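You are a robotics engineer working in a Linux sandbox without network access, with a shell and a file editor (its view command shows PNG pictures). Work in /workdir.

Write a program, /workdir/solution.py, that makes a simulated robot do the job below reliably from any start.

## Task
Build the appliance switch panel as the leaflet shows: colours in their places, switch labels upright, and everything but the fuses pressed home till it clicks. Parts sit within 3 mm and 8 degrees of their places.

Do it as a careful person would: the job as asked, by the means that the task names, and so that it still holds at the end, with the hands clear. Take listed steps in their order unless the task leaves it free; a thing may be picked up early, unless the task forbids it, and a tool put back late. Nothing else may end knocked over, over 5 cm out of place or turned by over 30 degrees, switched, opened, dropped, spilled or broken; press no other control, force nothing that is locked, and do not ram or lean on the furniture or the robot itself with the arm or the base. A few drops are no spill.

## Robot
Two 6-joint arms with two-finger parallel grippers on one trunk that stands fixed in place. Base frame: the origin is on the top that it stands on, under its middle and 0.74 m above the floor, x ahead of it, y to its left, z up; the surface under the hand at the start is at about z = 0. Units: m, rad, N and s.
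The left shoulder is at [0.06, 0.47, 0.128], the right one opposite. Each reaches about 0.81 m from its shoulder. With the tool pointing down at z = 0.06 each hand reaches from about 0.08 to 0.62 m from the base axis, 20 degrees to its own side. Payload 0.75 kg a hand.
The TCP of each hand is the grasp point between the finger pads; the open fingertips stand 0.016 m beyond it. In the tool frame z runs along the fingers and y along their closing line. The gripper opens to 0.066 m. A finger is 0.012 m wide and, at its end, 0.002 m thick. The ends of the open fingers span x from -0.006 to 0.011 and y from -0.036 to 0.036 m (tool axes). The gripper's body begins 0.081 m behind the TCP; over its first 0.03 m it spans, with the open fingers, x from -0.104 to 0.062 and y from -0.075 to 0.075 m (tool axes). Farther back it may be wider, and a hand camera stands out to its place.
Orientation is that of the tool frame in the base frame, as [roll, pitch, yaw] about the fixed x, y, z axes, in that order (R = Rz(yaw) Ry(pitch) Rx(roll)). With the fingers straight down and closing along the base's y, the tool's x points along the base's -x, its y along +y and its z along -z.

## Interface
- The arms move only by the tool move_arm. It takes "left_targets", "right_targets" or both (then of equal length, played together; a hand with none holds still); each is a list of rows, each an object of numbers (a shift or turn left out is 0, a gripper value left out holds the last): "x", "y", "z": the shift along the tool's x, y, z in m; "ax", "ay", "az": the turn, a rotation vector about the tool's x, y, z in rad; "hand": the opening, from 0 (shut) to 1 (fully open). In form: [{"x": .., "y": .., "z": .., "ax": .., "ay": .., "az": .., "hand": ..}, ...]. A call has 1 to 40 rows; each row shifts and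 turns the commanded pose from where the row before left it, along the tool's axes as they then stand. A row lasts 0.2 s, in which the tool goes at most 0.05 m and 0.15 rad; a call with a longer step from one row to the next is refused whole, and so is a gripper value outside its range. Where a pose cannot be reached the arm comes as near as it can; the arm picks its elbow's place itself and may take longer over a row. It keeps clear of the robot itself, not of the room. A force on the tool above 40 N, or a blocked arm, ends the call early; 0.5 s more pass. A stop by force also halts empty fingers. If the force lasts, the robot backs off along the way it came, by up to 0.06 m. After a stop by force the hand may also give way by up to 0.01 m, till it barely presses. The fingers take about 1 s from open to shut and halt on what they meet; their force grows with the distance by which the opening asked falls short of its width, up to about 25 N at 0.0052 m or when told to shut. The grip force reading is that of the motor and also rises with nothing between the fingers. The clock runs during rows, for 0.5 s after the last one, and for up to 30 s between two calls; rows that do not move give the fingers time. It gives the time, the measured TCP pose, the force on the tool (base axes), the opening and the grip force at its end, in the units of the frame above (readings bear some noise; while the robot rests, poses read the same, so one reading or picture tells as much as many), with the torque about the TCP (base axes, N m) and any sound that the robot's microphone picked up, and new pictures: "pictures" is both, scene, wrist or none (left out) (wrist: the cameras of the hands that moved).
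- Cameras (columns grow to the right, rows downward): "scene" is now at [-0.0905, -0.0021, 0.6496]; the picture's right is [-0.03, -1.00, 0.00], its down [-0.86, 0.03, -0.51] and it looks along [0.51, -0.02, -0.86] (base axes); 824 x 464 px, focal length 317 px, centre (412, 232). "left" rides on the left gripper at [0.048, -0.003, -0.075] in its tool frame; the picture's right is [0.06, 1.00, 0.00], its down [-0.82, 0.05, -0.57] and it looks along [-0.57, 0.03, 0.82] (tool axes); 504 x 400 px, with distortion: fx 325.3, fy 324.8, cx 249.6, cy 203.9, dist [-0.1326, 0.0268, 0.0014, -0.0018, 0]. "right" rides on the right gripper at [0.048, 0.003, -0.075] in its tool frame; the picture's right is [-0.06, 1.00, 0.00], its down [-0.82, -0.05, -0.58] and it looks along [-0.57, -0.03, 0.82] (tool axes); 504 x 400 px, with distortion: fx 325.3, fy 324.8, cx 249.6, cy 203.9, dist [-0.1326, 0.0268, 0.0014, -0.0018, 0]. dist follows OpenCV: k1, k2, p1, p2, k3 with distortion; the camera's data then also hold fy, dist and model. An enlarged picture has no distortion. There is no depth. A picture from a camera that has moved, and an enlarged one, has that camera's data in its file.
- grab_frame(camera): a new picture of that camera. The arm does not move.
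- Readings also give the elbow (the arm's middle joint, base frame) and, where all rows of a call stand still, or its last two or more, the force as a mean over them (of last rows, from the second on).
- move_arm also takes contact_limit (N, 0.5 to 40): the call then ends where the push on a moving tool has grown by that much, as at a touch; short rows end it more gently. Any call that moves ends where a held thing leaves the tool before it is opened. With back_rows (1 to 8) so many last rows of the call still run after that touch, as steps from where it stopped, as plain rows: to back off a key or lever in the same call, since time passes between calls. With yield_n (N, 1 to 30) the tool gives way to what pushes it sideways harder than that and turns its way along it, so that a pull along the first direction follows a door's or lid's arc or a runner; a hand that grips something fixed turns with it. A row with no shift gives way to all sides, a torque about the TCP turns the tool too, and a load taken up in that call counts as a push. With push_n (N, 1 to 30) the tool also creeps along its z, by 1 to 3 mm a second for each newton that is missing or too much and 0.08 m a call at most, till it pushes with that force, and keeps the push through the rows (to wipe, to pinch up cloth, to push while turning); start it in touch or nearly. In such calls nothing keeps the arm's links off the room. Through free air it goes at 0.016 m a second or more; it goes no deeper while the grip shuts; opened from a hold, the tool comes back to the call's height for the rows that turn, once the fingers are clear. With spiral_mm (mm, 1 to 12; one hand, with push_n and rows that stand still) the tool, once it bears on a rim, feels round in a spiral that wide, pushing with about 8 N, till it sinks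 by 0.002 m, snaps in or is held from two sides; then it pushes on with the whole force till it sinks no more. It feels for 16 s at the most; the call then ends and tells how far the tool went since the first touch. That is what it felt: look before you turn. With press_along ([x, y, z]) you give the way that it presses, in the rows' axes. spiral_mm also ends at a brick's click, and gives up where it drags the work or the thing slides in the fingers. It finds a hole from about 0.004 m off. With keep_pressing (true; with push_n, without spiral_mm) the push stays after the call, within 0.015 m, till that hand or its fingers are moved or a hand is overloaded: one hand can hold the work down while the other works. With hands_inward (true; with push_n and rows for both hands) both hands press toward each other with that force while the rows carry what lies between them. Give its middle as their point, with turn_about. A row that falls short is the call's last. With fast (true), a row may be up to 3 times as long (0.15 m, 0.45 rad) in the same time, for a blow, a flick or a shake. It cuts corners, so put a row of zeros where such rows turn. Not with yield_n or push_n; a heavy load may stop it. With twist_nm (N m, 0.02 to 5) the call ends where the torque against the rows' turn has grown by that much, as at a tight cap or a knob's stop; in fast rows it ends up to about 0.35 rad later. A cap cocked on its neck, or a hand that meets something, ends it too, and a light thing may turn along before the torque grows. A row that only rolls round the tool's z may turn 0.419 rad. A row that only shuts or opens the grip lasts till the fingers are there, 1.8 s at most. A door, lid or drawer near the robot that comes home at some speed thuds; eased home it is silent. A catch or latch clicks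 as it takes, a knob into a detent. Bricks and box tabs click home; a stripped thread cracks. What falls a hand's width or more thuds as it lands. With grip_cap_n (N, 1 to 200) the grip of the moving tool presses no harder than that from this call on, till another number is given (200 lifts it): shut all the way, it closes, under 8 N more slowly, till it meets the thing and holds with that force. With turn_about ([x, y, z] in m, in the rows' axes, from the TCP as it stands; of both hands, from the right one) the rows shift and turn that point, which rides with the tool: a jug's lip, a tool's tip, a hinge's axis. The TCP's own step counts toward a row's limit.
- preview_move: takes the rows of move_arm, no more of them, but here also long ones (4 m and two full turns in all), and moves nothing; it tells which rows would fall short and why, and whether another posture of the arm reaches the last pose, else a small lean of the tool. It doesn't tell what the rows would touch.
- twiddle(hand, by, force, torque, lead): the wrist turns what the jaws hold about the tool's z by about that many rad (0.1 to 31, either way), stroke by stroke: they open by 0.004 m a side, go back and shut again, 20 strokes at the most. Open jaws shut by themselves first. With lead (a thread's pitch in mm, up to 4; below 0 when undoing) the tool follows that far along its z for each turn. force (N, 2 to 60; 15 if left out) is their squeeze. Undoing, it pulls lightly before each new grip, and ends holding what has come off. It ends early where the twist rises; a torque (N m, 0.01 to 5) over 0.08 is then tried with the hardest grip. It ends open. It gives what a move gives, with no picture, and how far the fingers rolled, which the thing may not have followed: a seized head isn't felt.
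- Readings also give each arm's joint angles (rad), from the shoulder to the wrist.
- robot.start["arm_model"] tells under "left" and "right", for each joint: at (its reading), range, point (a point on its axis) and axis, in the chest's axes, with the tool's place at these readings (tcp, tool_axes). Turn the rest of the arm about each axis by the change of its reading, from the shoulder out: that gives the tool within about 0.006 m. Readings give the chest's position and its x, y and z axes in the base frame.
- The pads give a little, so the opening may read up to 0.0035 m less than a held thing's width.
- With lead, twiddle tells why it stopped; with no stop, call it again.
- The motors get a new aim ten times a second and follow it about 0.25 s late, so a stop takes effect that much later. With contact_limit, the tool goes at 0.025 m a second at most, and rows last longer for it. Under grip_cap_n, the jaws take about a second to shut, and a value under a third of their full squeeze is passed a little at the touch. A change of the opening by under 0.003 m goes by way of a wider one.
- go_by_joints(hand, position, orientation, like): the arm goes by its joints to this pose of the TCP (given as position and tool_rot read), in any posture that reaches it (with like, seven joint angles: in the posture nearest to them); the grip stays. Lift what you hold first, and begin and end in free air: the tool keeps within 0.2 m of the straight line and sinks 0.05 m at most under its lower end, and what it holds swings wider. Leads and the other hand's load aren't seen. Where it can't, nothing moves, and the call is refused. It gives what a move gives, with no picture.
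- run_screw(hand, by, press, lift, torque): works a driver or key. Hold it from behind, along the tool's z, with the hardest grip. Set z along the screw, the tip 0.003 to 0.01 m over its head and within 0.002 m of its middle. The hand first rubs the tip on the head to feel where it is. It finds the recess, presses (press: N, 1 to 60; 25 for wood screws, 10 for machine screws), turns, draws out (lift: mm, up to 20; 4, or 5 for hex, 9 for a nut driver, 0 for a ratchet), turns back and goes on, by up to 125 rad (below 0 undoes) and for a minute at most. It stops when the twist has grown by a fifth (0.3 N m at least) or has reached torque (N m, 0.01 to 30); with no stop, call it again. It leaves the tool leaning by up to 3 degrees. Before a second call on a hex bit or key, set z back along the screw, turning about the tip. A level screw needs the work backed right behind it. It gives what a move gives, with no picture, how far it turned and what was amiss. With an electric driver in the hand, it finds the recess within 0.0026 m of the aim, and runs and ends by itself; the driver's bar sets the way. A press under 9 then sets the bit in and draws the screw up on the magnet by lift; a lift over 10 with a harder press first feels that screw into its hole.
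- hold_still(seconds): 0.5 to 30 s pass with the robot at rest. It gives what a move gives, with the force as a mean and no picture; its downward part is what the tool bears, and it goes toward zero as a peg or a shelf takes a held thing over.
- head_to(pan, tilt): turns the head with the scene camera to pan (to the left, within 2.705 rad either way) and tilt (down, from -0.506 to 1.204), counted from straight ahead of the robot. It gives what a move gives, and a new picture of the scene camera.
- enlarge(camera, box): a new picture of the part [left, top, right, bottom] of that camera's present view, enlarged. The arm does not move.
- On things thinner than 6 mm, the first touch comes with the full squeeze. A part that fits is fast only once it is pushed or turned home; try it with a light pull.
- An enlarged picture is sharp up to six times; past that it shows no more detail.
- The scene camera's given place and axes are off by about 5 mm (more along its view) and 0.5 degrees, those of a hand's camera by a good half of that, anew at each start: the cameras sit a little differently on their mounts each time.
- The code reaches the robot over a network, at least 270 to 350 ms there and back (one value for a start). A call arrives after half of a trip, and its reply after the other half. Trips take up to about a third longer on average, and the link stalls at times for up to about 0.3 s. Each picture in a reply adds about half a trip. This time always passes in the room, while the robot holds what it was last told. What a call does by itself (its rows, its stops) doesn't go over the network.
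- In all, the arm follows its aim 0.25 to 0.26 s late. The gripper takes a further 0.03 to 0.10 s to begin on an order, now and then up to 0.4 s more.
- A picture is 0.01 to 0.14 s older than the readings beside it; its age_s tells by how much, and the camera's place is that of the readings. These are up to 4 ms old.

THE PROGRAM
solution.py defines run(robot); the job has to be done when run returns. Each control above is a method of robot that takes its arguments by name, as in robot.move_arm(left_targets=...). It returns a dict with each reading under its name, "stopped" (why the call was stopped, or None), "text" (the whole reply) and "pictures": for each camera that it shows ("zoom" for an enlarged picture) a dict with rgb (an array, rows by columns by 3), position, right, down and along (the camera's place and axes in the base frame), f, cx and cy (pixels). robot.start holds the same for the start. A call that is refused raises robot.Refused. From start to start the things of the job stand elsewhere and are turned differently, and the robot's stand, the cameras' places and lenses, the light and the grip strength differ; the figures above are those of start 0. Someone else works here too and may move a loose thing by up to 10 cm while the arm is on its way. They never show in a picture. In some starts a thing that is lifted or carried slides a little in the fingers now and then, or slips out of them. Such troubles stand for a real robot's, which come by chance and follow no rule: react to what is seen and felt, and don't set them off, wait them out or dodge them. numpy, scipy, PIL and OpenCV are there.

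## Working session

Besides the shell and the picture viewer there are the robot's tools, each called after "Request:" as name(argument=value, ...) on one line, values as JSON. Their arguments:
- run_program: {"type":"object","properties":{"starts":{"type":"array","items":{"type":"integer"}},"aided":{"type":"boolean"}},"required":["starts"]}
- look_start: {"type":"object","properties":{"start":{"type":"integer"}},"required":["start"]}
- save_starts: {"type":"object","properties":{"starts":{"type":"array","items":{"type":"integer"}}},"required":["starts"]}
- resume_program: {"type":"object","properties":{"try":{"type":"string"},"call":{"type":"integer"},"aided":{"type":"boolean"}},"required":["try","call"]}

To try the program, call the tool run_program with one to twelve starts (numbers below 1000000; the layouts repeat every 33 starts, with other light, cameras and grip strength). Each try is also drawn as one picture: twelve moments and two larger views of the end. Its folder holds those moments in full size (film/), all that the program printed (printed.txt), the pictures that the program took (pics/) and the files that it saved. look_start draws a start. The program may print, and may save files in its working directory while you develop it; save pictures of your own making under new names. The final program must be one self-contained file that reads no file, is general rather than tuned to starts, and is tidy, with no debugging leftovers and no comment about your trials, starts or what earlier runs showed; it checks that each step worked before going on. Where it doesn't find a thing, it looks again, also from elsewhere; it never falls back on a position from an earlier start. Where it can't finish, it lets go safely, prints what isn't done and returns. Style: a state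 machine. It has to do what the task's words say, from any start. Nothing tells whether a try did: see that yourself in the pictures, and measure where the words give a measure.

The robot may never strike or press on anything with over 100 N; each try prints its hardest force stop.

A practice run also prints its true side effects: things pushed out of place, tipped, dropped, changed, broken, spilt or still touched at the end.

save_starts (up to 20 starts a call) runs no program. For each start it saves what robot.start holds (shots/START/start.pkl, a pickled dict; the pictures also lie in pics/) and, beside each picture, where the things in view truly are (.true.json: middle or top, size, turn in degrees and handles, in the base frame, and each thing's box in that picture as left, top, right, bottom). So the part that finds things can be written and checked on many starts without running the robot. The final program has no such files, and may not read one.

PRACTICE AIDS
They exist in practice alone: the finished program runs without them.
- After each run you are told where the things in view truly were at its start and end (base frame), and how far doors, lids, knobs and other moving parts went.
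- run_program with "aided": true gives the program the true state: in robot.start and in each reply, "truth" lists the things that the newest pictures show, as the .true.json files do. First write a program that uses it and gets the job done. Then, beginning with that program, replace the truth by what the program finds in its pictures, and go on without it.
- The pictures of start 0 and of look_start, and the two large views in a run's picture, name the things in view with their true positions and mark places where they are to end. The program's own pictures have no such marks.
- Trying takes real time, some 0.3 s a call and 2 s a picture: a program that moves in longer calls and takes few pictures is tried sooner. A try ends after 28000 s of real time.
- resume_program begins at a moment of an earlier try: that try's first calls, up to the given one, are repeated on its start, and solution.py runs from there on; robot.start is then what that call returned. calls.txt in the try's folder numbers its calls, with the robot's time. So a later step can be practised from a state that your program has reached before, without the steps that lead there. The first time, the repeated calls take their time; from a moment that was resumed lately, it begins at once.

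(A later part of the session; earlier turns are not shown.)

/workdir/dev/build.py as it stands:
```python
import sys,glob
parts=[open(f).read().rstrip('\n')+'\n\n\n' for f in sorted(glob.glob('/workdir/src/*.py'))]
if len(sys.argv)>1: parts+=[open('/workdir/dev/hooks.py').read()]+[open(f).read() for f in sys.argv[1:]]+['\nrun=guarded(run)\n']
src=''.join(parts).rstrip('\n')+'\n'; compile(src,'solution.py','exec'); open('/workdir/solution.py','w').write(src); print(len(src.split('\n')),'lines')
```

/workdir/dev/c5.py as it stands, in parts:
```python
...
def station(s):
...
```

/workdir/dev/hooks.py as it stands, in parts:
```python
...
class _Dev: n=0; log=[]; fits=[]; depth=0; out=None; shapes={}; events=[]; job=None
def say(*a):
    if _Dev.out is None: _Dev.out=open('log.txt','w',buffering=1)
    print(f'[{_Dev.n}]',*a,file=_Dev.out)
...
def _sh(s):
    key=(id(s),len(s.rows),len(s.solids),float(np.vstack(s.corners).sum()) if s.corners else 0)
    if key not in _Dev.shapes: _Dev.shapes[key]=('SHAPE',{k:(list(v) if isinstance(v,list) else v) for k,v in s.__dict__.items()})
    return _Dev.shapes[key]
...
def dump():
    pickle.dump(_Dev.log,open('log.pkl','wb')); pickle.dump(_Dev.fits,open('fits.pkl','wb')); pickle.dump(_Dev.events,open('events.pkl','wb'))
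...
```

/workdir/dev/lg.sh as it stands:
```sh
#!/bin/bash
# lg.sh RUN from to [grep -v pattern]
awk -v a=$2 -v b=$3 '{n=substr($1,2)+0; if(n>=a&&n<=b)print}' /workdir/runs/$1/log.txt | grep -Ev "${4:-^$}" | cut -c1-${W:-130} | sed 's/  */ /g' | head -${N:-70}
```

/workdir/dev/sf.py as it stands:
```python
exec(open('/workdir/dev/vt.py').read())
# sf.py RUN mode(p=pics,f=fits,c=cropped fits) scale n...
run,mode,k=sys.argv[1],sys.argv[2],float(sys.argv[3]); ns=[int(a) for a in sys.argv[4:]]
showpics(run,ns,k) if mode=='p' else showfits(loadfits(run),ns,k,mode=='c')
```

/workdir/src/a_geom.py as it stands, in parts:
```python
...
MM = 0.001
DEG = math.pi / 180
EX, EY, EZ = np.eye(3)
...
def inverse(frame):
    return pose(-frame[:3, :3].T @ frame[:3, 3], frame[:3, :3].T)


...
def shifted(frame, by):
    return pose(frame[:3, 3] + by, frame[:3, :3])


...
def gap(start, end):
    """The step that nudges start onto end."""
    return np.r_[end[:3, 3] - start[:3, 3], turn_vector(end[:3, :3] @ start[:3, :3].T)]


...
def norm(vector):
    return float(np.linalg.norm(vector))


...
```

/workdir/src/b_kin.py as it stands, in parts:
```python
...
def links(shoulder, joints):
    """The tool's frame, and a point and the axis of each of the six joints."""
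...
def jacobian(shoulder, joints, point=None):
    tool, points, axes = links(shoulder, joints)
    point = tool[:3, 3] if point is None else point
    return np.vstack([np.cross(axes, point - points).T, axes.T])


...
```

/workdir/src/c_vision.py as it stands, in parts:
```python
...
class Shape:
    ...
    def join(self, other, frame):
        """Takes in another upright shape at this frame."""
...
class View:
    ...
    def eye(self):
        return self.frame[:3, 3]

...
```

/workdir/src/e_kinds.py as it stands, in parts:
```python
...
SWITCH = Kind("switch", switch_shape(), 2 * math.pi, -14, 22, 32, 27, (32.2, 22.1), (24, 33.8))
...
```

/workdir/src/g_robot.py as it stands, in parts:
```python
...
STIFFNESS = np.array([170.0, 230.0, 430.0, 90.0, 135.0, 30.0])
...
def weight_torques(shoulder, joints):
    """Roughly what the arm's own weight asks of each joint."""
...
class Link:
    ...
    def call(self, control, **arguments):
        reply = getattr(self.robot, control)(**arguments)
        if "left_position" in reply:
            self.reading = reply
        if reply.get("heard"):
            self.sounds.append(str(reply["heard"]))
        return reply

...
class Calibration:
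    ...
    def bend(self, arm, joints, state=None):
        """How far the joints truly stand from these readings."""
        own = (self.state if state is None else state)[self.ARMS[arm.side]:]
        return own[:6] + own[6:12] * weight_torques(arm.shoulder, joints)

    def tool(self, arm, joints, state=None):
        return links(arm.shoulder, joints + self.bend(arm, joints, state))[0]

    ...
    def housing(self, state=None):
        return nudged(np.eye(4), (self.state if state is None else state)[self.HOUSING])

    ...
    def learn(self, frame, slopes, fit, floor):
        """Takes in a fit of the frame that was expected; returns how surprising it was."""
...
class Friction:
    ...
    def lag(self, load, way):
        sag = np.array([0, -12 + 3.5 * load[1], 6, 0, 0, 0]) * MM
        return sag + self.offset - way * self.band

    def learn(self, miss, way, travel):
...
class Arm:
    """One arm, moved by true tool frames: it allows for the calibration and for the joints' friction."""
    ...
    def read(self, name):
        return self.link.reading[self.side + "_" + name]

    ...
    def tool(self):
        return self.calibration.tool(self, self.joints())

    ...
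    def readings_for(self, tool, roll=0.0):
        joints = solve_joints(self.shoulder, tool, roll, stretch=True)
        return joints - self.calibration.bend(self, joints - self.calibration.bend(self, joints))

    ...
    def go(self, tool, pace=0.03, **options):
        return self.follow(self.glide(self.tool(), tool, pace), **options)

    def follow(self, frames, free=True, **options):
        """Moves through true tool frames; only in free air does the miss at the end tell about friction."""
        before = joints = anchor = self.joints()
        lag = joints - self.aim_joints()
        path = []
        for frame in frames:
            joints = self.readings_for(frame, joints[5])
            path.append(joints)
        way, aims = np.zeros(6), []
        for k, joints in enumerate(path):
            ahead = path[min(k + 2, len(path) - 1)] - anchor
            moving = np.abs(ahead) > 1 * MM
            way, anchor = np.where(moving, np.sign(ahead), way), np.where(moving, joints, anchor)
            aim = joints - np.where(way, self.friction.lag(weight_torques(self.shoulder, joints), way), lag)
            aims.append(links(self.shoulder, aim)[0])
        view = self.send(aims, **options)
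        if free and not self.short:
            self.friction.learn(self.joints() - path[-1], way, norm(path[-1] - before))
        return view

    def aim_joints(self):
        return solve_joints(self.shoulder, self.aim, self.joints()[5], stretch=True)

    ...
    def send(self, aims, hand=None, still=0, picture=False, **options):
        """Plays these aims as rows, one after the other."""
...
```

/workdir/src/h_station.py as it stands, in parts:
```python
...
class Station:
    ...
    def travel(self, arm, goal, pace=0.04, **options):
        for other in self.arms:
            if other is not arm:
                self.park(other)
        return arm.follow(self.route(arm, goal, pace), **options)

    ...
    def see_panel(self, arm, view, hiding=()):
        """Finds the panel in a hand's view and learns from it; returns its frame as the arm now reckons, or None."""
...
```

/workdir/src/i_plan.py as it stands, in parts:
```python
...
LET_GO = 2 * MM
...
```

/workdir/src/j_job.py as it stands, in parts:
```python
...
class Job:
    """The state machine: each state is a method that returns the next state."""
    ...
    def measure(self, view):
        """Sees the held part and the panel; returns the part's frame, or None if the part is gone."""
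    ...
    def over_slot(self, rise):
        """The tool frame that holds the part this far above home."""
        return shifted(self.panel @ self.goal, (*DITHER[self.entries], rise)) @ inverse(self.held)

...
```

View /workdir/dev/m.png

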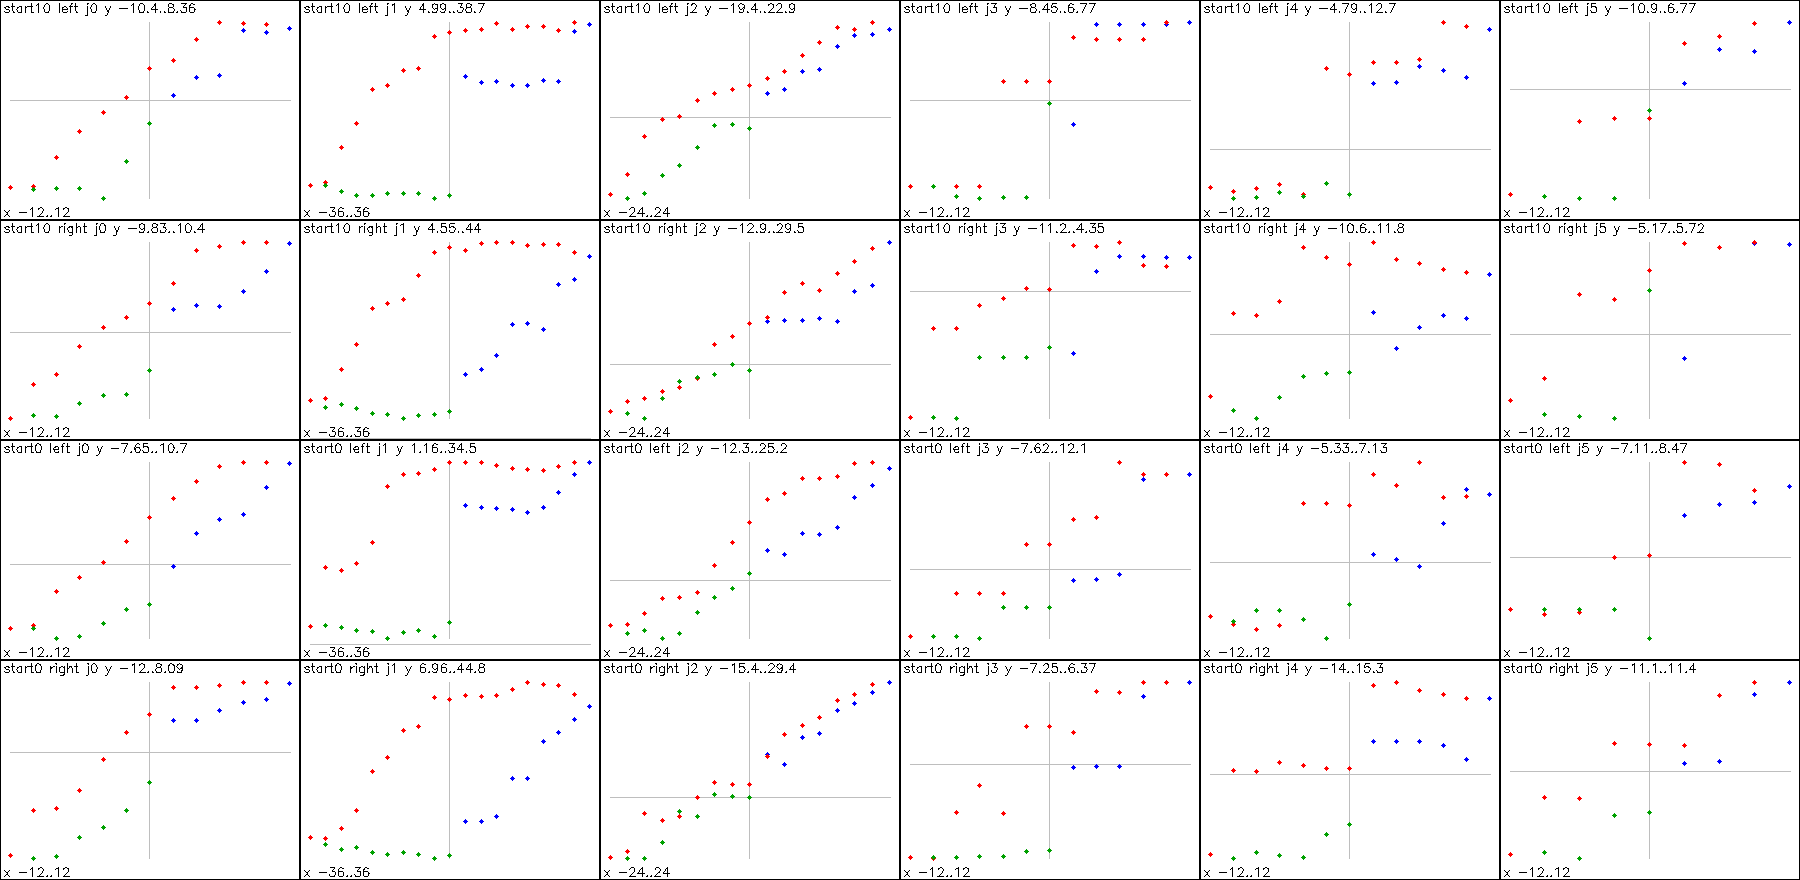

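```bash
cd /workdir && python3 - <<'E'
import pickle,numpy as np
L=pickle.load(open('runs/012_start10/log.pkl','rb'))
a='right'
def show(e): print(e['n'],len(e['kw'].get(a+'_targets',[])),'%.1f'%e['time'],np.round(np.array(e[a+'_position'])*1e3,1),e[a+'_tool_rot'],np.round(np.array(e[a+'_joint angles'])[[0,1,3,4,5,6]]*1e3).astype(int),e[a+'_contact_force'])
for e in L[2:16]: show(e)
print()
for e in L[158:173]: show(e)
E
```

```text
3 2 4.9 [ 447.8 -121.4  162.5] [3.137, 0.239, -2.1] [ 700  424 1215   87 1281 -358] [-2.7, -2.1, -0.8]
4 2 6.2 [ 447.7 -120.8  162. ] [3.137, 0.239, -2.093] [ 700  426 1213   89 1281 -367] [-4.9, -4.4, -2.0]
5 2 7.4 [ 448.2 -120.4  163.5] [3.138, 0.241, -2.092] [ 700  426 1208   89 1283 -367] [-4.7, -4.8, -1.4]
6 2 8.7 [ 447.8 -119.6  163.7] [3.138, 0.241, -2.091] [ 702  428 1208   89 1283 -365] [-1.8, -2.2, 0.7]
7 2 9.9 [ 447.  -118.5  163.7] [3.138, 0.243, -2.088] [ 705  428 1208   89 1283 -367] [0.0, 0.5, 1.1]
8 2 11.1 [ 445.8 -117.4  163.3] [3.138, 0.242, -2.084] [ 709  428 1208   89 1283 -367] [0.4, 0.6, 1.0]
9 2 12.3 [ 446.  -117.1  163.1] [3.138, 0.242, -2.084] [ 709  428 1208   89 1279 -367] [0.2, 0.1, 1.1]
10 2 13.6 [ 446.  -117.1  162.9] [3.138, 0.242, -2.084] [ 709  428 1208   89 1279 -367] [-1.1, -0.1, 0.5]
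11 2 14.8 [ 446.4 -116.9  162.4] [3.138, 0.244, -2.084] [ 709  428 1208   89 1278 -367] [2.0, 1.4, 0.7]
12 2 16.1 [ 446.5 -117.2  162.1] [3.138, 0.244, -2.086] [ 707  428 1210   89 1278 -367] [0.6, 1.3, 1.6]
13 2 17.3 [ 447.9 -118.6  162.1] [3.138, 0.244, -2.089] [ 703  429 1210   89 1276 -367] [0.1, 0.5, 0.0]
14 2 18.5 [ 448.9 -119.4  161.9] [3.138, 0.244, -2.093] [ 702  429 1210   89 1276 -367] [0.6, 1.7, 2.2]
15 2 19.8 [ 449.4 -120.2  161.5] [3.138, 0.242, -2.093] [ 700  429 1211   89 1276 -368] [-0.6, -0.1, 1.4]
16 2 21.0 [ 449.7 -120.6  161.4] [3.138, 0.243, -2.094] [ 698  429 1211   91 1276 -367] [-1.4, -0.3, -0.2]

159 2 198.4 [ 451.6 -127.4  128.3] [3.104, 0.197, -2.105] [ 679  471 1246  110 1253 -387] [-3.0, -2.5, -0.6]
160 1 199.4 [ 449.3 -124.   141.4] [3.119, 0.208, -2.103] [ 691  456 1230   96 1269 -370] [-0.1, -0.6, -2.0]
161 1 200.4 [ 449.4 -123.7  142.7] [3.119, 0.209, -2.103] [ 691  454 1229   96 1271 -370] [0.1, -0.2, -3.1]
162 3 201.9 [ 449.3 -123.7  143.6] [3.121, 0.211, -2.101] [ 691  454 1227   96 1271 -370] [0.6, 0.0, -2.0]
163 10 204.7 [ 449.5 -123.3  144.9] [3.123, 0.215, -2.102] [ 693  452 1225   96 1271 -370] [0.7, 0.8, -1.6]
164 2 205.9 [ 446.3 -115.3  148.2] [-3.138, 0.214, -2.058] [ 716  457 1206   75 1279 -384] [-5.0, -5.0, -2.6]
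165 6 208.0 [ 450.6 -118.7  148.1] [3.13, 0.222, -2.086] [ 700  457 1206   93 1274 -377] [5.9, 5.3, 1.2]
166 1 209.0 [ 450.7 -119.2  148. ] [3.129, 0.222, -2.087] [ 698  457 1208   93 1274 -377] [4.5, 5.0, 0.7]
167 3 210.5 [ 450.6 -119.5  147.9] [3.129, 0.222, -2.087] [ 698  456 1210   93 1274 -377] [4.4, 3.7, 0.5]
168 10 213.3 [ 450.5 -119.9  148.1] [3.129, 0.222, -2.089] [ 698  454 1211   93 1274 -377] [3.8, 3.1, 0.3]
169 2 214.5 [ 461.3 -128.   148.2] [3.138, 0.211, -2.126] [ 679  469 1185   75 1290 -353] [-5.4, -4.3, -1.2]
170 1 215.6 [ 452.  -121.9  144.3] [3.128, 0.21, -2.108] [ 695  463 1210   86 1276 -358] [5.6, 4.6, 1.2]
171 1 216.6 [ 451.4 -121.4  144.5] [3.127, 0.211, -2.105] [ 696  461 1211   87 1276 -360] [5.9, 4.2, 0.7]
172 3 218.1 [ 451.2 -121.4  144.7] [3.127, 0.213, -2.105] [ 696  461 1211   87 1276 -360] [5.2, 3.7, -0.1]
173 10 220.9 [ 450.7 -121.4  145.1] [3.127, 0.213, -2.105] [ 696  459 1213   87 1274 -360] [5.3, 3.8, 0.7]
```

```bash
cd /workdir
python3 - <<'E'
import re
p='/workdir/src/g_robot.py'; s=open(p).read()
old=s[s.index('    def follow(self, frames, free=True, **options):'):s.index('    def aim_joints(self):')]
new='''    def follow(self, frames, **options):
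        path = [self.joints()]
        for frame in frames:
            path.append(self.readings_for(frame, path[-1][5]))
        return self.steer(path[1:], **options)

    def steer(self, path, free=True, **options):
        """Moves through joint readings; only in free air does the miss at the end tell about friction."""
        before = anchor = self.joints()
        lag = before - self.aim_joints()
        way, aims = np.zeros(6), []
        for k, joints in enumerate(path):
            ahead = path[min(k + 1, len(path) - 1)] - anchor
            moving = np.abs(ahead) > 1 * MM
            way, anchor = np.where(moving, np.sign(ahead), way), np.where(moving, joints, anchor)
            aim = joints - np.where(way, self.friction.lag(weight_torques(self.shoulder, joints), way), lag)
            aims.append(links(self.shoulder, aim)[0])
        view = self.send(aims, **options)
        if free and not self.short:
            self.friction.learn(self.joints() - path[-1], way, norm(path[-1] - before))
        return view

    def creep(self, point, shift, twist=0.0, rub=0.0, **options):
        """Shifts a point a little: up or down by the whole arm, sideways by the wrist, which has the least friction.

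        With rub, the point goes round a spiral of that radius on its way."""
        joints = self.joints()
        slopes = jacobian(self.shoulder, joints + self.calibration.bend(self, joints), point)
        ways = np.column_stack([np.linalg.solve(slopes, np.eye(6)[2]), np.eye(6)[:, 3:]])
        step = ways @ np.linalg.solve(slopes[[0, 1, 2, 5]] @ ways, np.r_[shift, twist])
        count = math.ceil(norm(shift) / (3 * MM)) + 1
        path = [joints + step * share for share in np.arange(1, count + 1) / count]
        for angle in np.arange(1, 25) * math.pi / 4 if rub else ():
            circle = rub * math.sin(angle / 6) ** 0.5 * np.array([math.cos(angle), math.sin(angle), 6 * math.sin(0.7 * angle)])
            path.append(joints + step + np.r_[0, 0, 0, np.linalg.solve(slopes[[0, 1, 5], 3:], circle)])
        return self.steer(path, **options)

    def give(self, point):
        """How far the point yields to a push from below, in m/N."""
        return float(jacobian(self.shoulder, self.joints(), point)[2] ** 2 @ (1 / STIFFNESS))

    def rebase(self, tool):
        """Goes to a frame in free air by the joints, after which the commanded pose is known exactly."""
        self.aim = links(self.shoulder, self.readings_for(tool))[0]
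        self.link.call("go_by_joints", hand=self.side, position=self.aim[:3, 3].tolist(),
                       orientation=Rotation.from_matrix(self.aim[:3, :3]).as_euler("xyz").tolist())

'''
s=s.replace(old,new).replace("math.sin(angle / 6) ** 0.5","abs(math.sin(angle / 6)) ** 0.5")
s=s.replace("sag = np.array([0, -12 + 3.5 * load[1], 6, 0, 0, 0]) * MM","sag = np.array([0, -4 + 3.5 * load[1], 7, 0, 1.5, 0]) * MM")
open(p,'w').write(s)
p='/workdir/dev/hooks.py'; s=open(p).read()
s=s.replace("key=(id(s),len(s.rows),len(s.solids),float(np.vstack(s.corners).sum()) if s.corners else 0)","key=(len(s.rows),len(s.solids),float(np.abs(s.rows).sum()),float(np.abs(np.vstack(s.corners)).sum()) if s.corners else 0)")
open(p,'w').write(s)
E
cat > dev/x6.py <<'E'
_cal=Job.calibrate
def calibrate(self):
    for a in self.station.arms: a.rebase(shifted(a.tool(),EZ*.01))
    return _cal(self)
Job.calibrate=calibrate
_align=Job.align; _steer=Arm.steer; FR=[]
def steer(self,path,free=True,**k):
    b=self.joints(); v=_steer(self,path,free,**k)
    FR.append((_Dev.n,self.side,free,b,np.array(path),self.joints(),self.aim_joints(),self.friction.offset.copy(),self.friction.band.copy())); return v
Arm.steer=steer
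def align(self):
    m=self.move
    if m.part.kind is not SWITCH: return _align(self)
    S=self.station; arm=m.arm; kind=SWITCH; rng=np.random.default_rng(0)
    self.panel=S.housing(); self.goal=inverse(self.panel)@shifted(m.goal,-EZ*LET_GO); self.entries=0
    def rel(): return gap(self.panel@self.goal,arm.tool()@self.held)
    def look(v):
        p=S.see_panel(arm,v,[(kind.shape,arm.tool()@self.held)]); self.panel=S.housing() if p is None else p
    def creep(off,z,**k):
        r=rel(); return arm.creep((arm.tool()@self.held)[:3,3],np.r_[off-r[:2],z-r[2]],-r[5]*(abs(r[5])>.5*DEG),still=1,**k)
    def log(t): say(t,rel()*U,np.array(arm.read('contact_force')).round())
    v=S.travel(arm,self.over_slot(45*MM),.03,still=1,picture=True); self.measure(v)
    say('elbow',arm.joints()[2],'give',arm.give(arm.tool()[:3,3])*1e3)
    for trial in range(12):
        d=(0,1,2)[trial%3]*MM; a=rng.uniform(0,7); off=d*np.array([math.cos(a),math.sin(a)])
        say('TRIAL',off*1e3)
        look(arm.go(self.over_slot(40*MM),.01,free=False,still=1,picture=True))
        look(arm.go(self.over_slot(32*MM),.006,still=1,picture=True)); log(' go')
        for k in range(5):
            r=rel()
            if k and norm(r[:2]-off)<.5*MM and r[2]<27*MM: break
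            creep(off,min(r[2],26*MM) if r[2]>27*MM else r[2]); log(' creep')
        z=rel()[2]; stalls=0
        for k in range(12):
            z=rel()[2]
            if z<12*MM: break
            depth=max(4*MM,(2.5+.5*stalls)*arm.give(arm.tool()[:3,3]))
            rub=(.5+.5*stalls)*MM*(stalls>0)
            creep(off if z>19*MM else rel()[:2],max(z-depth,9*MM),rub=min(rub,3*MM),free=False); log(' down rub %.1f'%(rub*1e3))
            stalls=stalls+1 if z-rel()[2]<1.2*MM else 0
        v=arm.creep((arm.tool()@self.held)[:3,3],EZ*(30*MM-rel()[2]),free=False,still=1,picture=True); self.measure(v)
    pickle.dump(FR,open('fr.pkl','wb'))
    say('SPIRAL'); off=np.array([1.5,-1.])*MM
    creep(off,25*MM); creep(off,24*MM); log(' before')
    r=self.link.call('move_arm',**{arm.side+'_targets':[{}]*3},push_n=3,spiral_mm=4,press_along=(arm.aim[:3,:3].T@-EZ).tolist(),pictures='wrist'); log(' after')
    arm.send([],hand=.04,still=2); return None
Job.align=align
E
python3 dev/build.py dev/x6.py; head -c 600 shots/0/pics/000_scene.true.json
```

```text
2088 lines
{"time_s": 0.0, "things": [{"name": "brown fuse", "centre": [0.559, -0.363, 0.019], "size": [0.01, 0.01, 0.038], "yaw": 42.0, "tilt": 0, "foot_top_z": [0.0, 0.038], "box": [532, 138, 540, 151]}, {"name": "black fuse", "centre": [0.279, -0.433, 0.019], "size": [0.01, 0.01, 0.038], "yaw": -34.0, "tilt": 0, "foot_top_z": [0.0, 0.038], "box": [588, 225, 600, 237]}, {"name": "brown fuse", "centre": [0.329, -0.119, 0.019], "size": [0.01, 0.01, 0.038], "yaw": 108.0, "tilt": 0, "foot_top_z": [0.0, 0.038], "box": [453, 211, 459, 223]}, {"name": "red fuse", "centre": [0.541, -0.427, 0.019], "size": [0.0
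```

Request:
run_program(starts=[10,1])

```text
start 10: the program ran to its end; ended at 688 s after 262 calls; force stops 0; side effects: none; picture: runs/013_start10/film.png
truly, at the start (base frame, m): brown fuse middle [0.144, -0.06, 0.019], turned 72.0 degrees; black fuse middle [0.265, -0.485, 0.019], turned 150.0 degrees; brown fuse middle [0.115, -0.185, 0.019], turned 124.0 degrees; red fuse middle [0.266, -0.406, 0.019], turned -136.0 degrees; fuse yoke middle [0.315, 0.085, 0.018], turned -90.0 degrees; fuse cover middle [0.327, -0.554, 0.007], turned -88.0 degrees; switch yoke middle [0.235, 0.085, 0.018], turned -90.0 degrees; switch cover middle [0.053, -0.321, 0.007], turned 136.0 degrees; orange oven switch middle [0.307, 0.262, 0.02], turned -79.0 degrees; orange fuse barrel middle [0.483, 0.044, 0.021], turned -177.0 degrees; fuse cap middle [0.408, -0.225, 0.01], turned -155.0 degrees; blue fridge switch middle [0.137, 0.258, 0.02], turned -16.0 degrees; blue fuse barrel middle [0.436, -0.037, 0.021], turned 169.0 degrees; fuse cap middle [0.445, -0.558, 0.01], turned -153.0 degrees; green washer switch middle [0.268, 0.321, 0.02], turned -148.0 degrees; green fuse barrel middle [0.51, 0.253, 0.021], turned -8.0 degrees
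truly, at the end (base frame, m): brown fuse middle [0.144, -0.06, 0.019], turned 72.0 degrees; black fuse middle [0.265, -0.485, 0.019], turned 150.0 degrees; brown fuse middle [0.115, -0.185, 0.019], turned 124.0 degrees; red fuse middle [0.266, -0.406, 0.019], turned -136.0 degrees; fuse yoke middle [0.327, -0.15, 0.056], turned -90.0 degrees; fuse cover middle [0.327, -0.554, 0.007], turned -88.0 degrees; switch yoke middle [0.253, -0.15, 0.056], turned -90.0 degrees; switch cover middle [0.053, -0.321, 0.007], turned 136.0 degrees; orange oven switch middle [0.262, -0.099, 0.08], turned -89.0 degrees; fuse cap middle [0.408, -0.225, 0.01], turned -155.0 degrees; blue fridge switch middle [0.137, 0.258, 0.02], turned -16.0 degrees; blue fuse barrel middle [0.436, -0.037, 0.021], turned 169.0 degrees; fuse cap middle [0.445, -0.558, 0.01], turned -153.0 degrees; green washer switch middle [0.268, 0.321, 0.02], turned -148.0 degrees; green fuse barrel middle [0.51, 0.253, 0.021], turned -8.0 degrees; fuse cap middle [0.33, -0.29, 0.01], turned -99.0 degrees

start 1: the program ran to its end; ended at 551 s after 170 calls; force stops 0; side effects: none; picture: runs/013_start1/film.png
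truly, at the start (base frame, m): brown fuse middle [0.208, -0.062, 0.019], turned 57.0 degrees; black fuse middle [0.205, -0.469, 0.019], turned 22.0 degrees; brown fuse middle [0.554, -0.348, 0.019], turned -23.0 degrees; red fuse middle [0.389, -0.442, 0.019], turned -14.0 degrees; fuse yoke middle [0.365, 0.135, 0.018], turned -90.0 degrees; fuse cover middle [0.378, -0.333, 0.007], turned -84.0 degrees; switch yoke middle [0.285, 0.135, 0.018], turned -90.0 degrees; switch cover middle [0.233, -0.307, 0.007], turned -105.0 degrees; orange oven switch middle [0.181, 0.114, 0.02], turned 85.0 degrees; orange fuse barrel middle [0.528, -0.011, 0.021], turned 106.0 degrees; fuse cap middle [0.294, -0.496, 0.01], turned 21.0 degrees; blue fridge switch middle [0.542, -0.139, 0.02], turned -150.0 degrees; blue fuse barrel middle [0.45, 0.272, 0.021], turned -32.0 degrees; fuse cap middle [0.534, -0.196, 0.01], turned 176.0 degrees; green washer switch middle [0.461, -0.136, 0.02], turned 28.0 degrees; green fuse barrel middle [0.108, 0.331, 0.021], turned -56.0 degrees
truly, at the end (base frame, m): brown fuse middle [0.208, -0.062, 0.019], turned 57.0 degrees; black fuse middle [0.205, -0.469, 0.019], turned 22.0 degrees; brown fuse middle [0.554, -0.348, 0.019], turned -23.0 degrees; red fuse middle [0.389, -0.442, 0.019], turned -14.0 degrees; fuse yoke middle [0.377, -0.1, 0.056], turned -90.0 degrees; fuse cover middle [0.378, -0.333, 0.007], turned -84.0 degrees; switch yoke middle [0.281, 0.138, 0.018], turned -90.0 degrees; switch cover middle [0.233, -0.307, 0.007], turned -105.0 degrees; orange oven switch middle [0.181, 0.114, 0.02], turned 85.0 degrees; orange fuse barrel middle [0.528, -0.011, 0.021], turned 106.0 degrees; fuse cap middle [0.294, -0.496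, 0.01], turned 21.0 degrees; blue fridge switch middle [0.542, -0.139, 0.02], turned -150.0 degrees; blue fuse barrel middle [0.45, 0.272, 0.021], turned -32.0 degrees; fuse cap middle [0.534, -0.196, 0.01], turned 176.0 degrees; green washer switch middle [0.461, -0.136, 0.02], turned 28.0 degrees; green fuse barrel middle [0.108, 0.331, 0.021], turned -56.0 degrees
Not done: the grey switch yoke.
Not done: the orange switch for place 1.
Not done: the blue switch for place 2.
Not done: the green switch for place 3.
Not done: the yellow switch for place 4.
Not done: the orange barrel for place 1.
Not done: the blue barrel for place 2.
Not done: the green barrel for place 3.
Not done: the yellow barrel for place 4.
Not done: the white switch cover.
Not done: the white fuse cover.
Not done: the brown fuse for place 1.
Not done: the black fuse for place 2.
Not done: the brown fuse for place 3.
Not done: the red fuse for place 4.
Not done: the black cap for place 1.
Not done: the black cap for place 2.
Not done: the black cap for place 3.
Not done: the black cap for place 4.
```

```bash
cd /workdir; python3 - <<'E'
import re
t=open('/workdir/runs/013_start10/log.txt').read()
i=t.index('elbow'); print(t[i:i+60].split('\n')[0])
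out=[]
for l in t[i:].split('\n')[1:]:
    l=re.sub(r'^\[\d+\]','',l)
    if 'TRIAL' in l or 'SPIRAL' in l: out.append('\n'+re.sub(r'\s+',' ',l))
    elif '!!' in l or 'held' in l: out.append(re.sub(r'\s+',' ',l)[:230])
    elif re.match(r'\s+(go|creep|down|before|after)',l):
        v=re.findall(r'\[([^\]]*)\]',l); a=[float(x) for x in v[0].split()]; f=[float(x) for x in v[1].split()]
        tag=l.split('[')[0].strip().replace('down rub ','d').replace('creep','c')
        out.append(f' |{tag} {a[0]:.1f},{a[1]:.1f},{a[2]:.1f}'+(f' F{f[2]:.0f}' if tag[0]=='d' else ''))
print(''.join(out))
E
grep -vE "fit (cap|fuse|barrel|switch c|switch [obgy])" runs/013_start1/log.txt | cut -c1-150 | sed 's/  */ /g' | head -32
```

```text
elbow 0.66269889350672 give 1.89959051957543

 TRIAL [-0. -0.] |go -0.3,1.3,22.3 |c -0.2,-0.2,20.2 |d0.0 -0.2,-0.9,14.5 F1 |d0.0 -0.1,-0.7,10.1 F2
 TRIAL [-0.31 0.95] |go -0.4,1.8,24.9 |c -0.7,2.0,23.2 |c -0.8,2.0,22.8 |c 0.1,0.3,21.1 |c -0.3,0.4,20.6 |c -1.6,2.3,22.5 |d0.0 -0.1,-0.8,16.2 F3 |d0.0 0.2,-0.6,11.7 F1
 TRIAL [1.92 0.57] |go 0.8,0.6,25.0 |c 1.8,0.7,23.8 |d0.0 0.9,0.4,20.9 F1 |d0.0 0.0,-0.3,16.3 F1 |d0.0 0.5,-0.3,9.6 F1
 TRIAL [0. 0.] |go 1.4,0.7,30.3 |c -1.5,0.3,22.6 |c -1.1,-0.8,24.9 |c 0.5,1.4,24.5 |c -1.3,0.4,22.4 |c -0.0,0.1,22.3 |d0.0 0.1,-0.8,17.4 F2 |d0.0 0.3,-1.1,16.3 F-0 |d1.0 -0.2,-0.5,10.0 F-5
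 TRIAL [ 0.83 -0.56] |go 0.1,1.6,32.9 |c 1.4,-1.1,32.4 |c 1.7,-0.7,23.0 |c 1.7,-0.6,23.4 |c 1.3,-0.7,23.8 |d0.0 1.7,-1.0,21.4 F1 |d0.0 1.6,-1.4,21.4 F1 |d1.0 -0.1,-0.9,18.4 F0 |d0.0 -0.2,-1.0,14.3 F1 |d0.0 -0.1,-1.5,9.6 F2
 TRIAL [1.99 0.21] |go 0.8,-1.0,31.4 |c 2.6,0.9,27.3 |c 0.5,-0.7,26.0 |c 1.3,1.1,26.2 |c 2.7,1.0,26.5 |c 2.5,-0.5,25.2 |d0.0 2.4,0.4,21.8 F0 |d0.0 2.4,0.5,21.5 F2 |d1.0 1.9,0.7,26.0 F0 |d1.5 2.8,0.3,22.1 F1 |d0.0 2.6,-0.8,21.2 F11 |d1.0 2.0,-1.9,21.0 F8 |d1.5 2.1,-1.8,20.9 F8 |d2.0 2.2,-1.7,20.7 F6 |d2.5 2.5,-2.4,20.6 F8 |d3.0 2.5,-2.6,20.5 F12 |d3.5 2.2,-3.0,20.3 F9 |d4.0 2.6,-3.3,20.2 F7 held True 0.73 [ 1.78 0.14 -0.87 -0.16 3.56 0.39]
 TRIAL [-0. -0.] |go -0.6,-1.5,34.9 |c 0.5,-0.3,27.3 |c 0.7,0.1,26.7 |c -0.7,0.2,27.0 |c -0.4,0.3,25.4 |c -0.3,0.5,25.6 |d0.0 2.1,-0.9,21.2 F7 |d0.0 2.3,-2.4,21.0 F13 |d1.0 1.5,-2.0,20.9 F12 |d1.5 -0.8,-1.2,10.4 F2
 TRIAL [ 0.38 -0.92] |go 0.8,-0.1,27.5 |c 0.8,-0.4,27.2 |c 0.9,-0.3,26.1 |c 0.7,-0.3,26.6 |c -1.1,-1.4,27.6 |c 0.7,-0.7,27.6 |d0.0 -0.1,-2.4,23.2 F3 |d0.0 -0.3,-1.0,17.6 F2 |d0.0 -0.1,-0.9,11.8 F2
 TRIAL [-1.58 -1.23] |go -0.2,-0.4,27.3 |c -1.1,-0.3,25.1 |c -1.0,-0.7,25.1 |c -2.7,-1.4,22.4 |c -2.4,-2.1,23.8 |c -1.4,-0.1,23.5 |d0.0 -0.7,-2.0,20.8 F4 |d0.0 -0.1,-1.5,16.0 F2 |d0.0 -0.4,-1.4,11.8 F4
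 TRIAL [0. 0.] |go 0.7,-1.3,34.1 |c -1.1,1.2,22.1 |c -0.6,0.2,21.1 |c 0.7,0.4,21.0 |c 0.6,0.2,20.9 |c -0.3,0.1,21.0 |d0.0 -0.2,-1.2,17.6 F2 |d0.0 -0.2,-1.5,13.1 F2 |d0.0 -0.3,-1.2,11.3 F5
 TRIAL [ 0.84 -0.54] |go 0.5,-0.3,30.0 |c 1.1,-1.3,27.3 |c 1.1,-1.5,26.0 |c 1.2,1.3,21.9 |c 0.8,0.2,21.3 |c 0.1,-0.9,19.2 |d0.0 -0.3,-0.6,15.1 F-0 |d0.0 -0.1,-0.7,13.9 F3 |d0.0 -0.1,-0.8,11.8 F2
 TRIAL [2. 0.04] |go 0.3,1.3,30.3 |c 2.6,1.1,25.7 |c 1.2,0.0,22.8 |c 3.6,0.1,21.9 |c 1.5,0.1,22.1 |c 1.4,0.0,22.1 |d0.0 0.1,-1.0,17.4 F1 |d0.0 0.1,-1.1,15.7 F2 |d0.0 0.3,-1.0,13.6 F3 |d0.0 0.1,-1.0,11.6 F2
 SPIRAL |before 2.8,-2.9,28.9 !! the left tool went since the first touch: [0.0056, 0.0079, 0.0013] |after 8.8,1.9,23.1
[29] calibrate > survey [342.65 -98.46 51.93 -0. 0. -0.01 8.65 -4. -2.69 0.42 0.51 0.04]{'leaflet': array([622., 15.]), 'fuse ra
[36] survey > plan 20 parts, missing [], clutter [[681.0, -621.0]] (10s)
[36] plan > approach == grey switch yoke -> grey switch yoke | left tilt 20 yaw -90>-90 open 61 cost 1.2 at [287. 137. 14.] 
[39] approach > grasp 
[42] !! stopped in row 7 (left hand): the held thing left the tool; the commanded pose is now the measured one
[42] held False 0.91 [0. 0. 0. 0. 0. 0.]
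[42] grasp > withdraw opening 0.2 
[44] withdraw > survey 
[51] survey > search 19 parts, missing [('switch yoke', 'grey')], clutter [[681.0, -621.0], [284.0, 203.0], [286.0, 73.0]] 
[53] search > plan 19 parts, missing [('switch yoke', 'grey')], clutter [[681.0, -621.0], [284.0, 203.0], [286.0, 73.0]] 
[53] plan > approach == grey fuse yoke -> grey fuse yoke | left tilt 30 yaw -90>-90 open 61 cost 2.2 at [367. 137. 14.] 
[57] approach > grasp 
[60] held True 0.88 [-0.62 0.1 -1.34 0.07 0.06 0.23]
[60] grasp > align opening 45.4 
[61] rel 0.91 0.97 [-1.79 -3.21 43.59 -0.62 -0.41 -0.24] F [-0. 0. 2.]
[62] rel 0.84 0.97 [ 1.09 2.02 18.79 -0.02 0.08 -0.06] F [ 2. -2. 1.]
[63] rel 0.84 0.96 [ 0.85 -0.42 18.28 0.1 -0.2 0.34] F [-2. 3. 0.]
[64] rel 0.84 0.97 [-0.8 0.12 13.04 0.04 0.18 -0.21] F [ 0. -1. 1.]
[65] rel 0.84 0.97 [ 1.04 1.22 12.6 0.3 -0.13 0.2 ] F [ 0. 0. -2.]
[66] rel 0.84 0.98 [ 1.21 -1.03 17.41 -0.34 -0.21 0.2 ] F [ 0. -0. -2.]
[67] rel 0.85 0.97 [-0.96 0.54 9.6 0.06 0.34 -0.28] F [ 3. -4. 2.]
[67] align > insert 
[68] rel 0.84 0.97 [ 1.51 -1. 8.21 0.02 -0.31 0.24] F [ 3. -4. 4.]
[69] rel 0.83 0.97 [ 2.3 -2.66 8.03 0.1 -0.06 0.29] F [ 2. -2. 10.]
[69] insert > align 
[70] rel 0.83 0.97 [ 0.9 -1.14 20.27 0.05 -0.3 -0.02] F [ 6. -8. -0.]
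[71] rel 0.83 0.97 [ 1.22 -1.61 20.9 -0.26 -0.23 -0.12] F [ 4. -6. -1.]
[72] rel 0.83 0.97 [ 1.32 -0.54 16.16 -0.27 -0.27 -0.14] F [ 6. -7. -1.]
[73] rel 0.83 0.97 [ 1.29 -0.4 15.44 -0.18 -0.18 0.31] F [ 6. -9. 0.]
[74] rel 0.83 0.98 [-0.42 0.47 13.41 0.11 0.12 -0.07] F [-2. 4. -1.]
[74] align > insert 
[75] rel 0.85 0.96 [ 0.11 -0.31 6.41 -0.01 0.06 -0.15] F [-1. 0. 2.]
```

```bash
cd /workdir && python3 - <<'E'
import pickle,numpy as np
L=pickle.load(open('runs/013_start1/log.pkl','rb'))
a='left'
for e in L[37:44]: print(e['n'],len(e['kw'].get(a+'_targets',[])),'%.1f'%e['time'],np.round(np.array(e[a+'_position'])*1e3,1),e[a+'_grip_width'],e[a+'_grip_force'],e[a+'_contact_force'],e.get('heard'))
E
python3 dev/sf.py 013_start1 p 0.8 38 39 42 57 60
```

```text
38 38 159.7 [284.1 133.4  67.6] 0.0611 0.1 [0.1, -0.8, 2.4] None
39 5 161.9 [286.  134.3  44.9] 0.0611 0.2 [1.2, -0.6, 2.2] None
40 4 163.8 [284.1 134.1  34.5] 0.0611 0.1 [0.6, -0.4, 1.8] None
41 2 165.4 [284.6 134.6  33.9] 0.0451 24.8 [0.2, 0.6, 5.9] None
42 7 168.0 [281.7 138.3  65.2] 0.0002 17.5 [-0.3, -1.2, 0.4] None
43 2 170.2 [281.4 138.6  65.2] 0.0543 0.1 [0.0, -0.3, 0.3] None
44 7 172.5 [278.6 141.5 105.7] 0.0543 0.0 [1.0, -0.7, -2.9] None
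```

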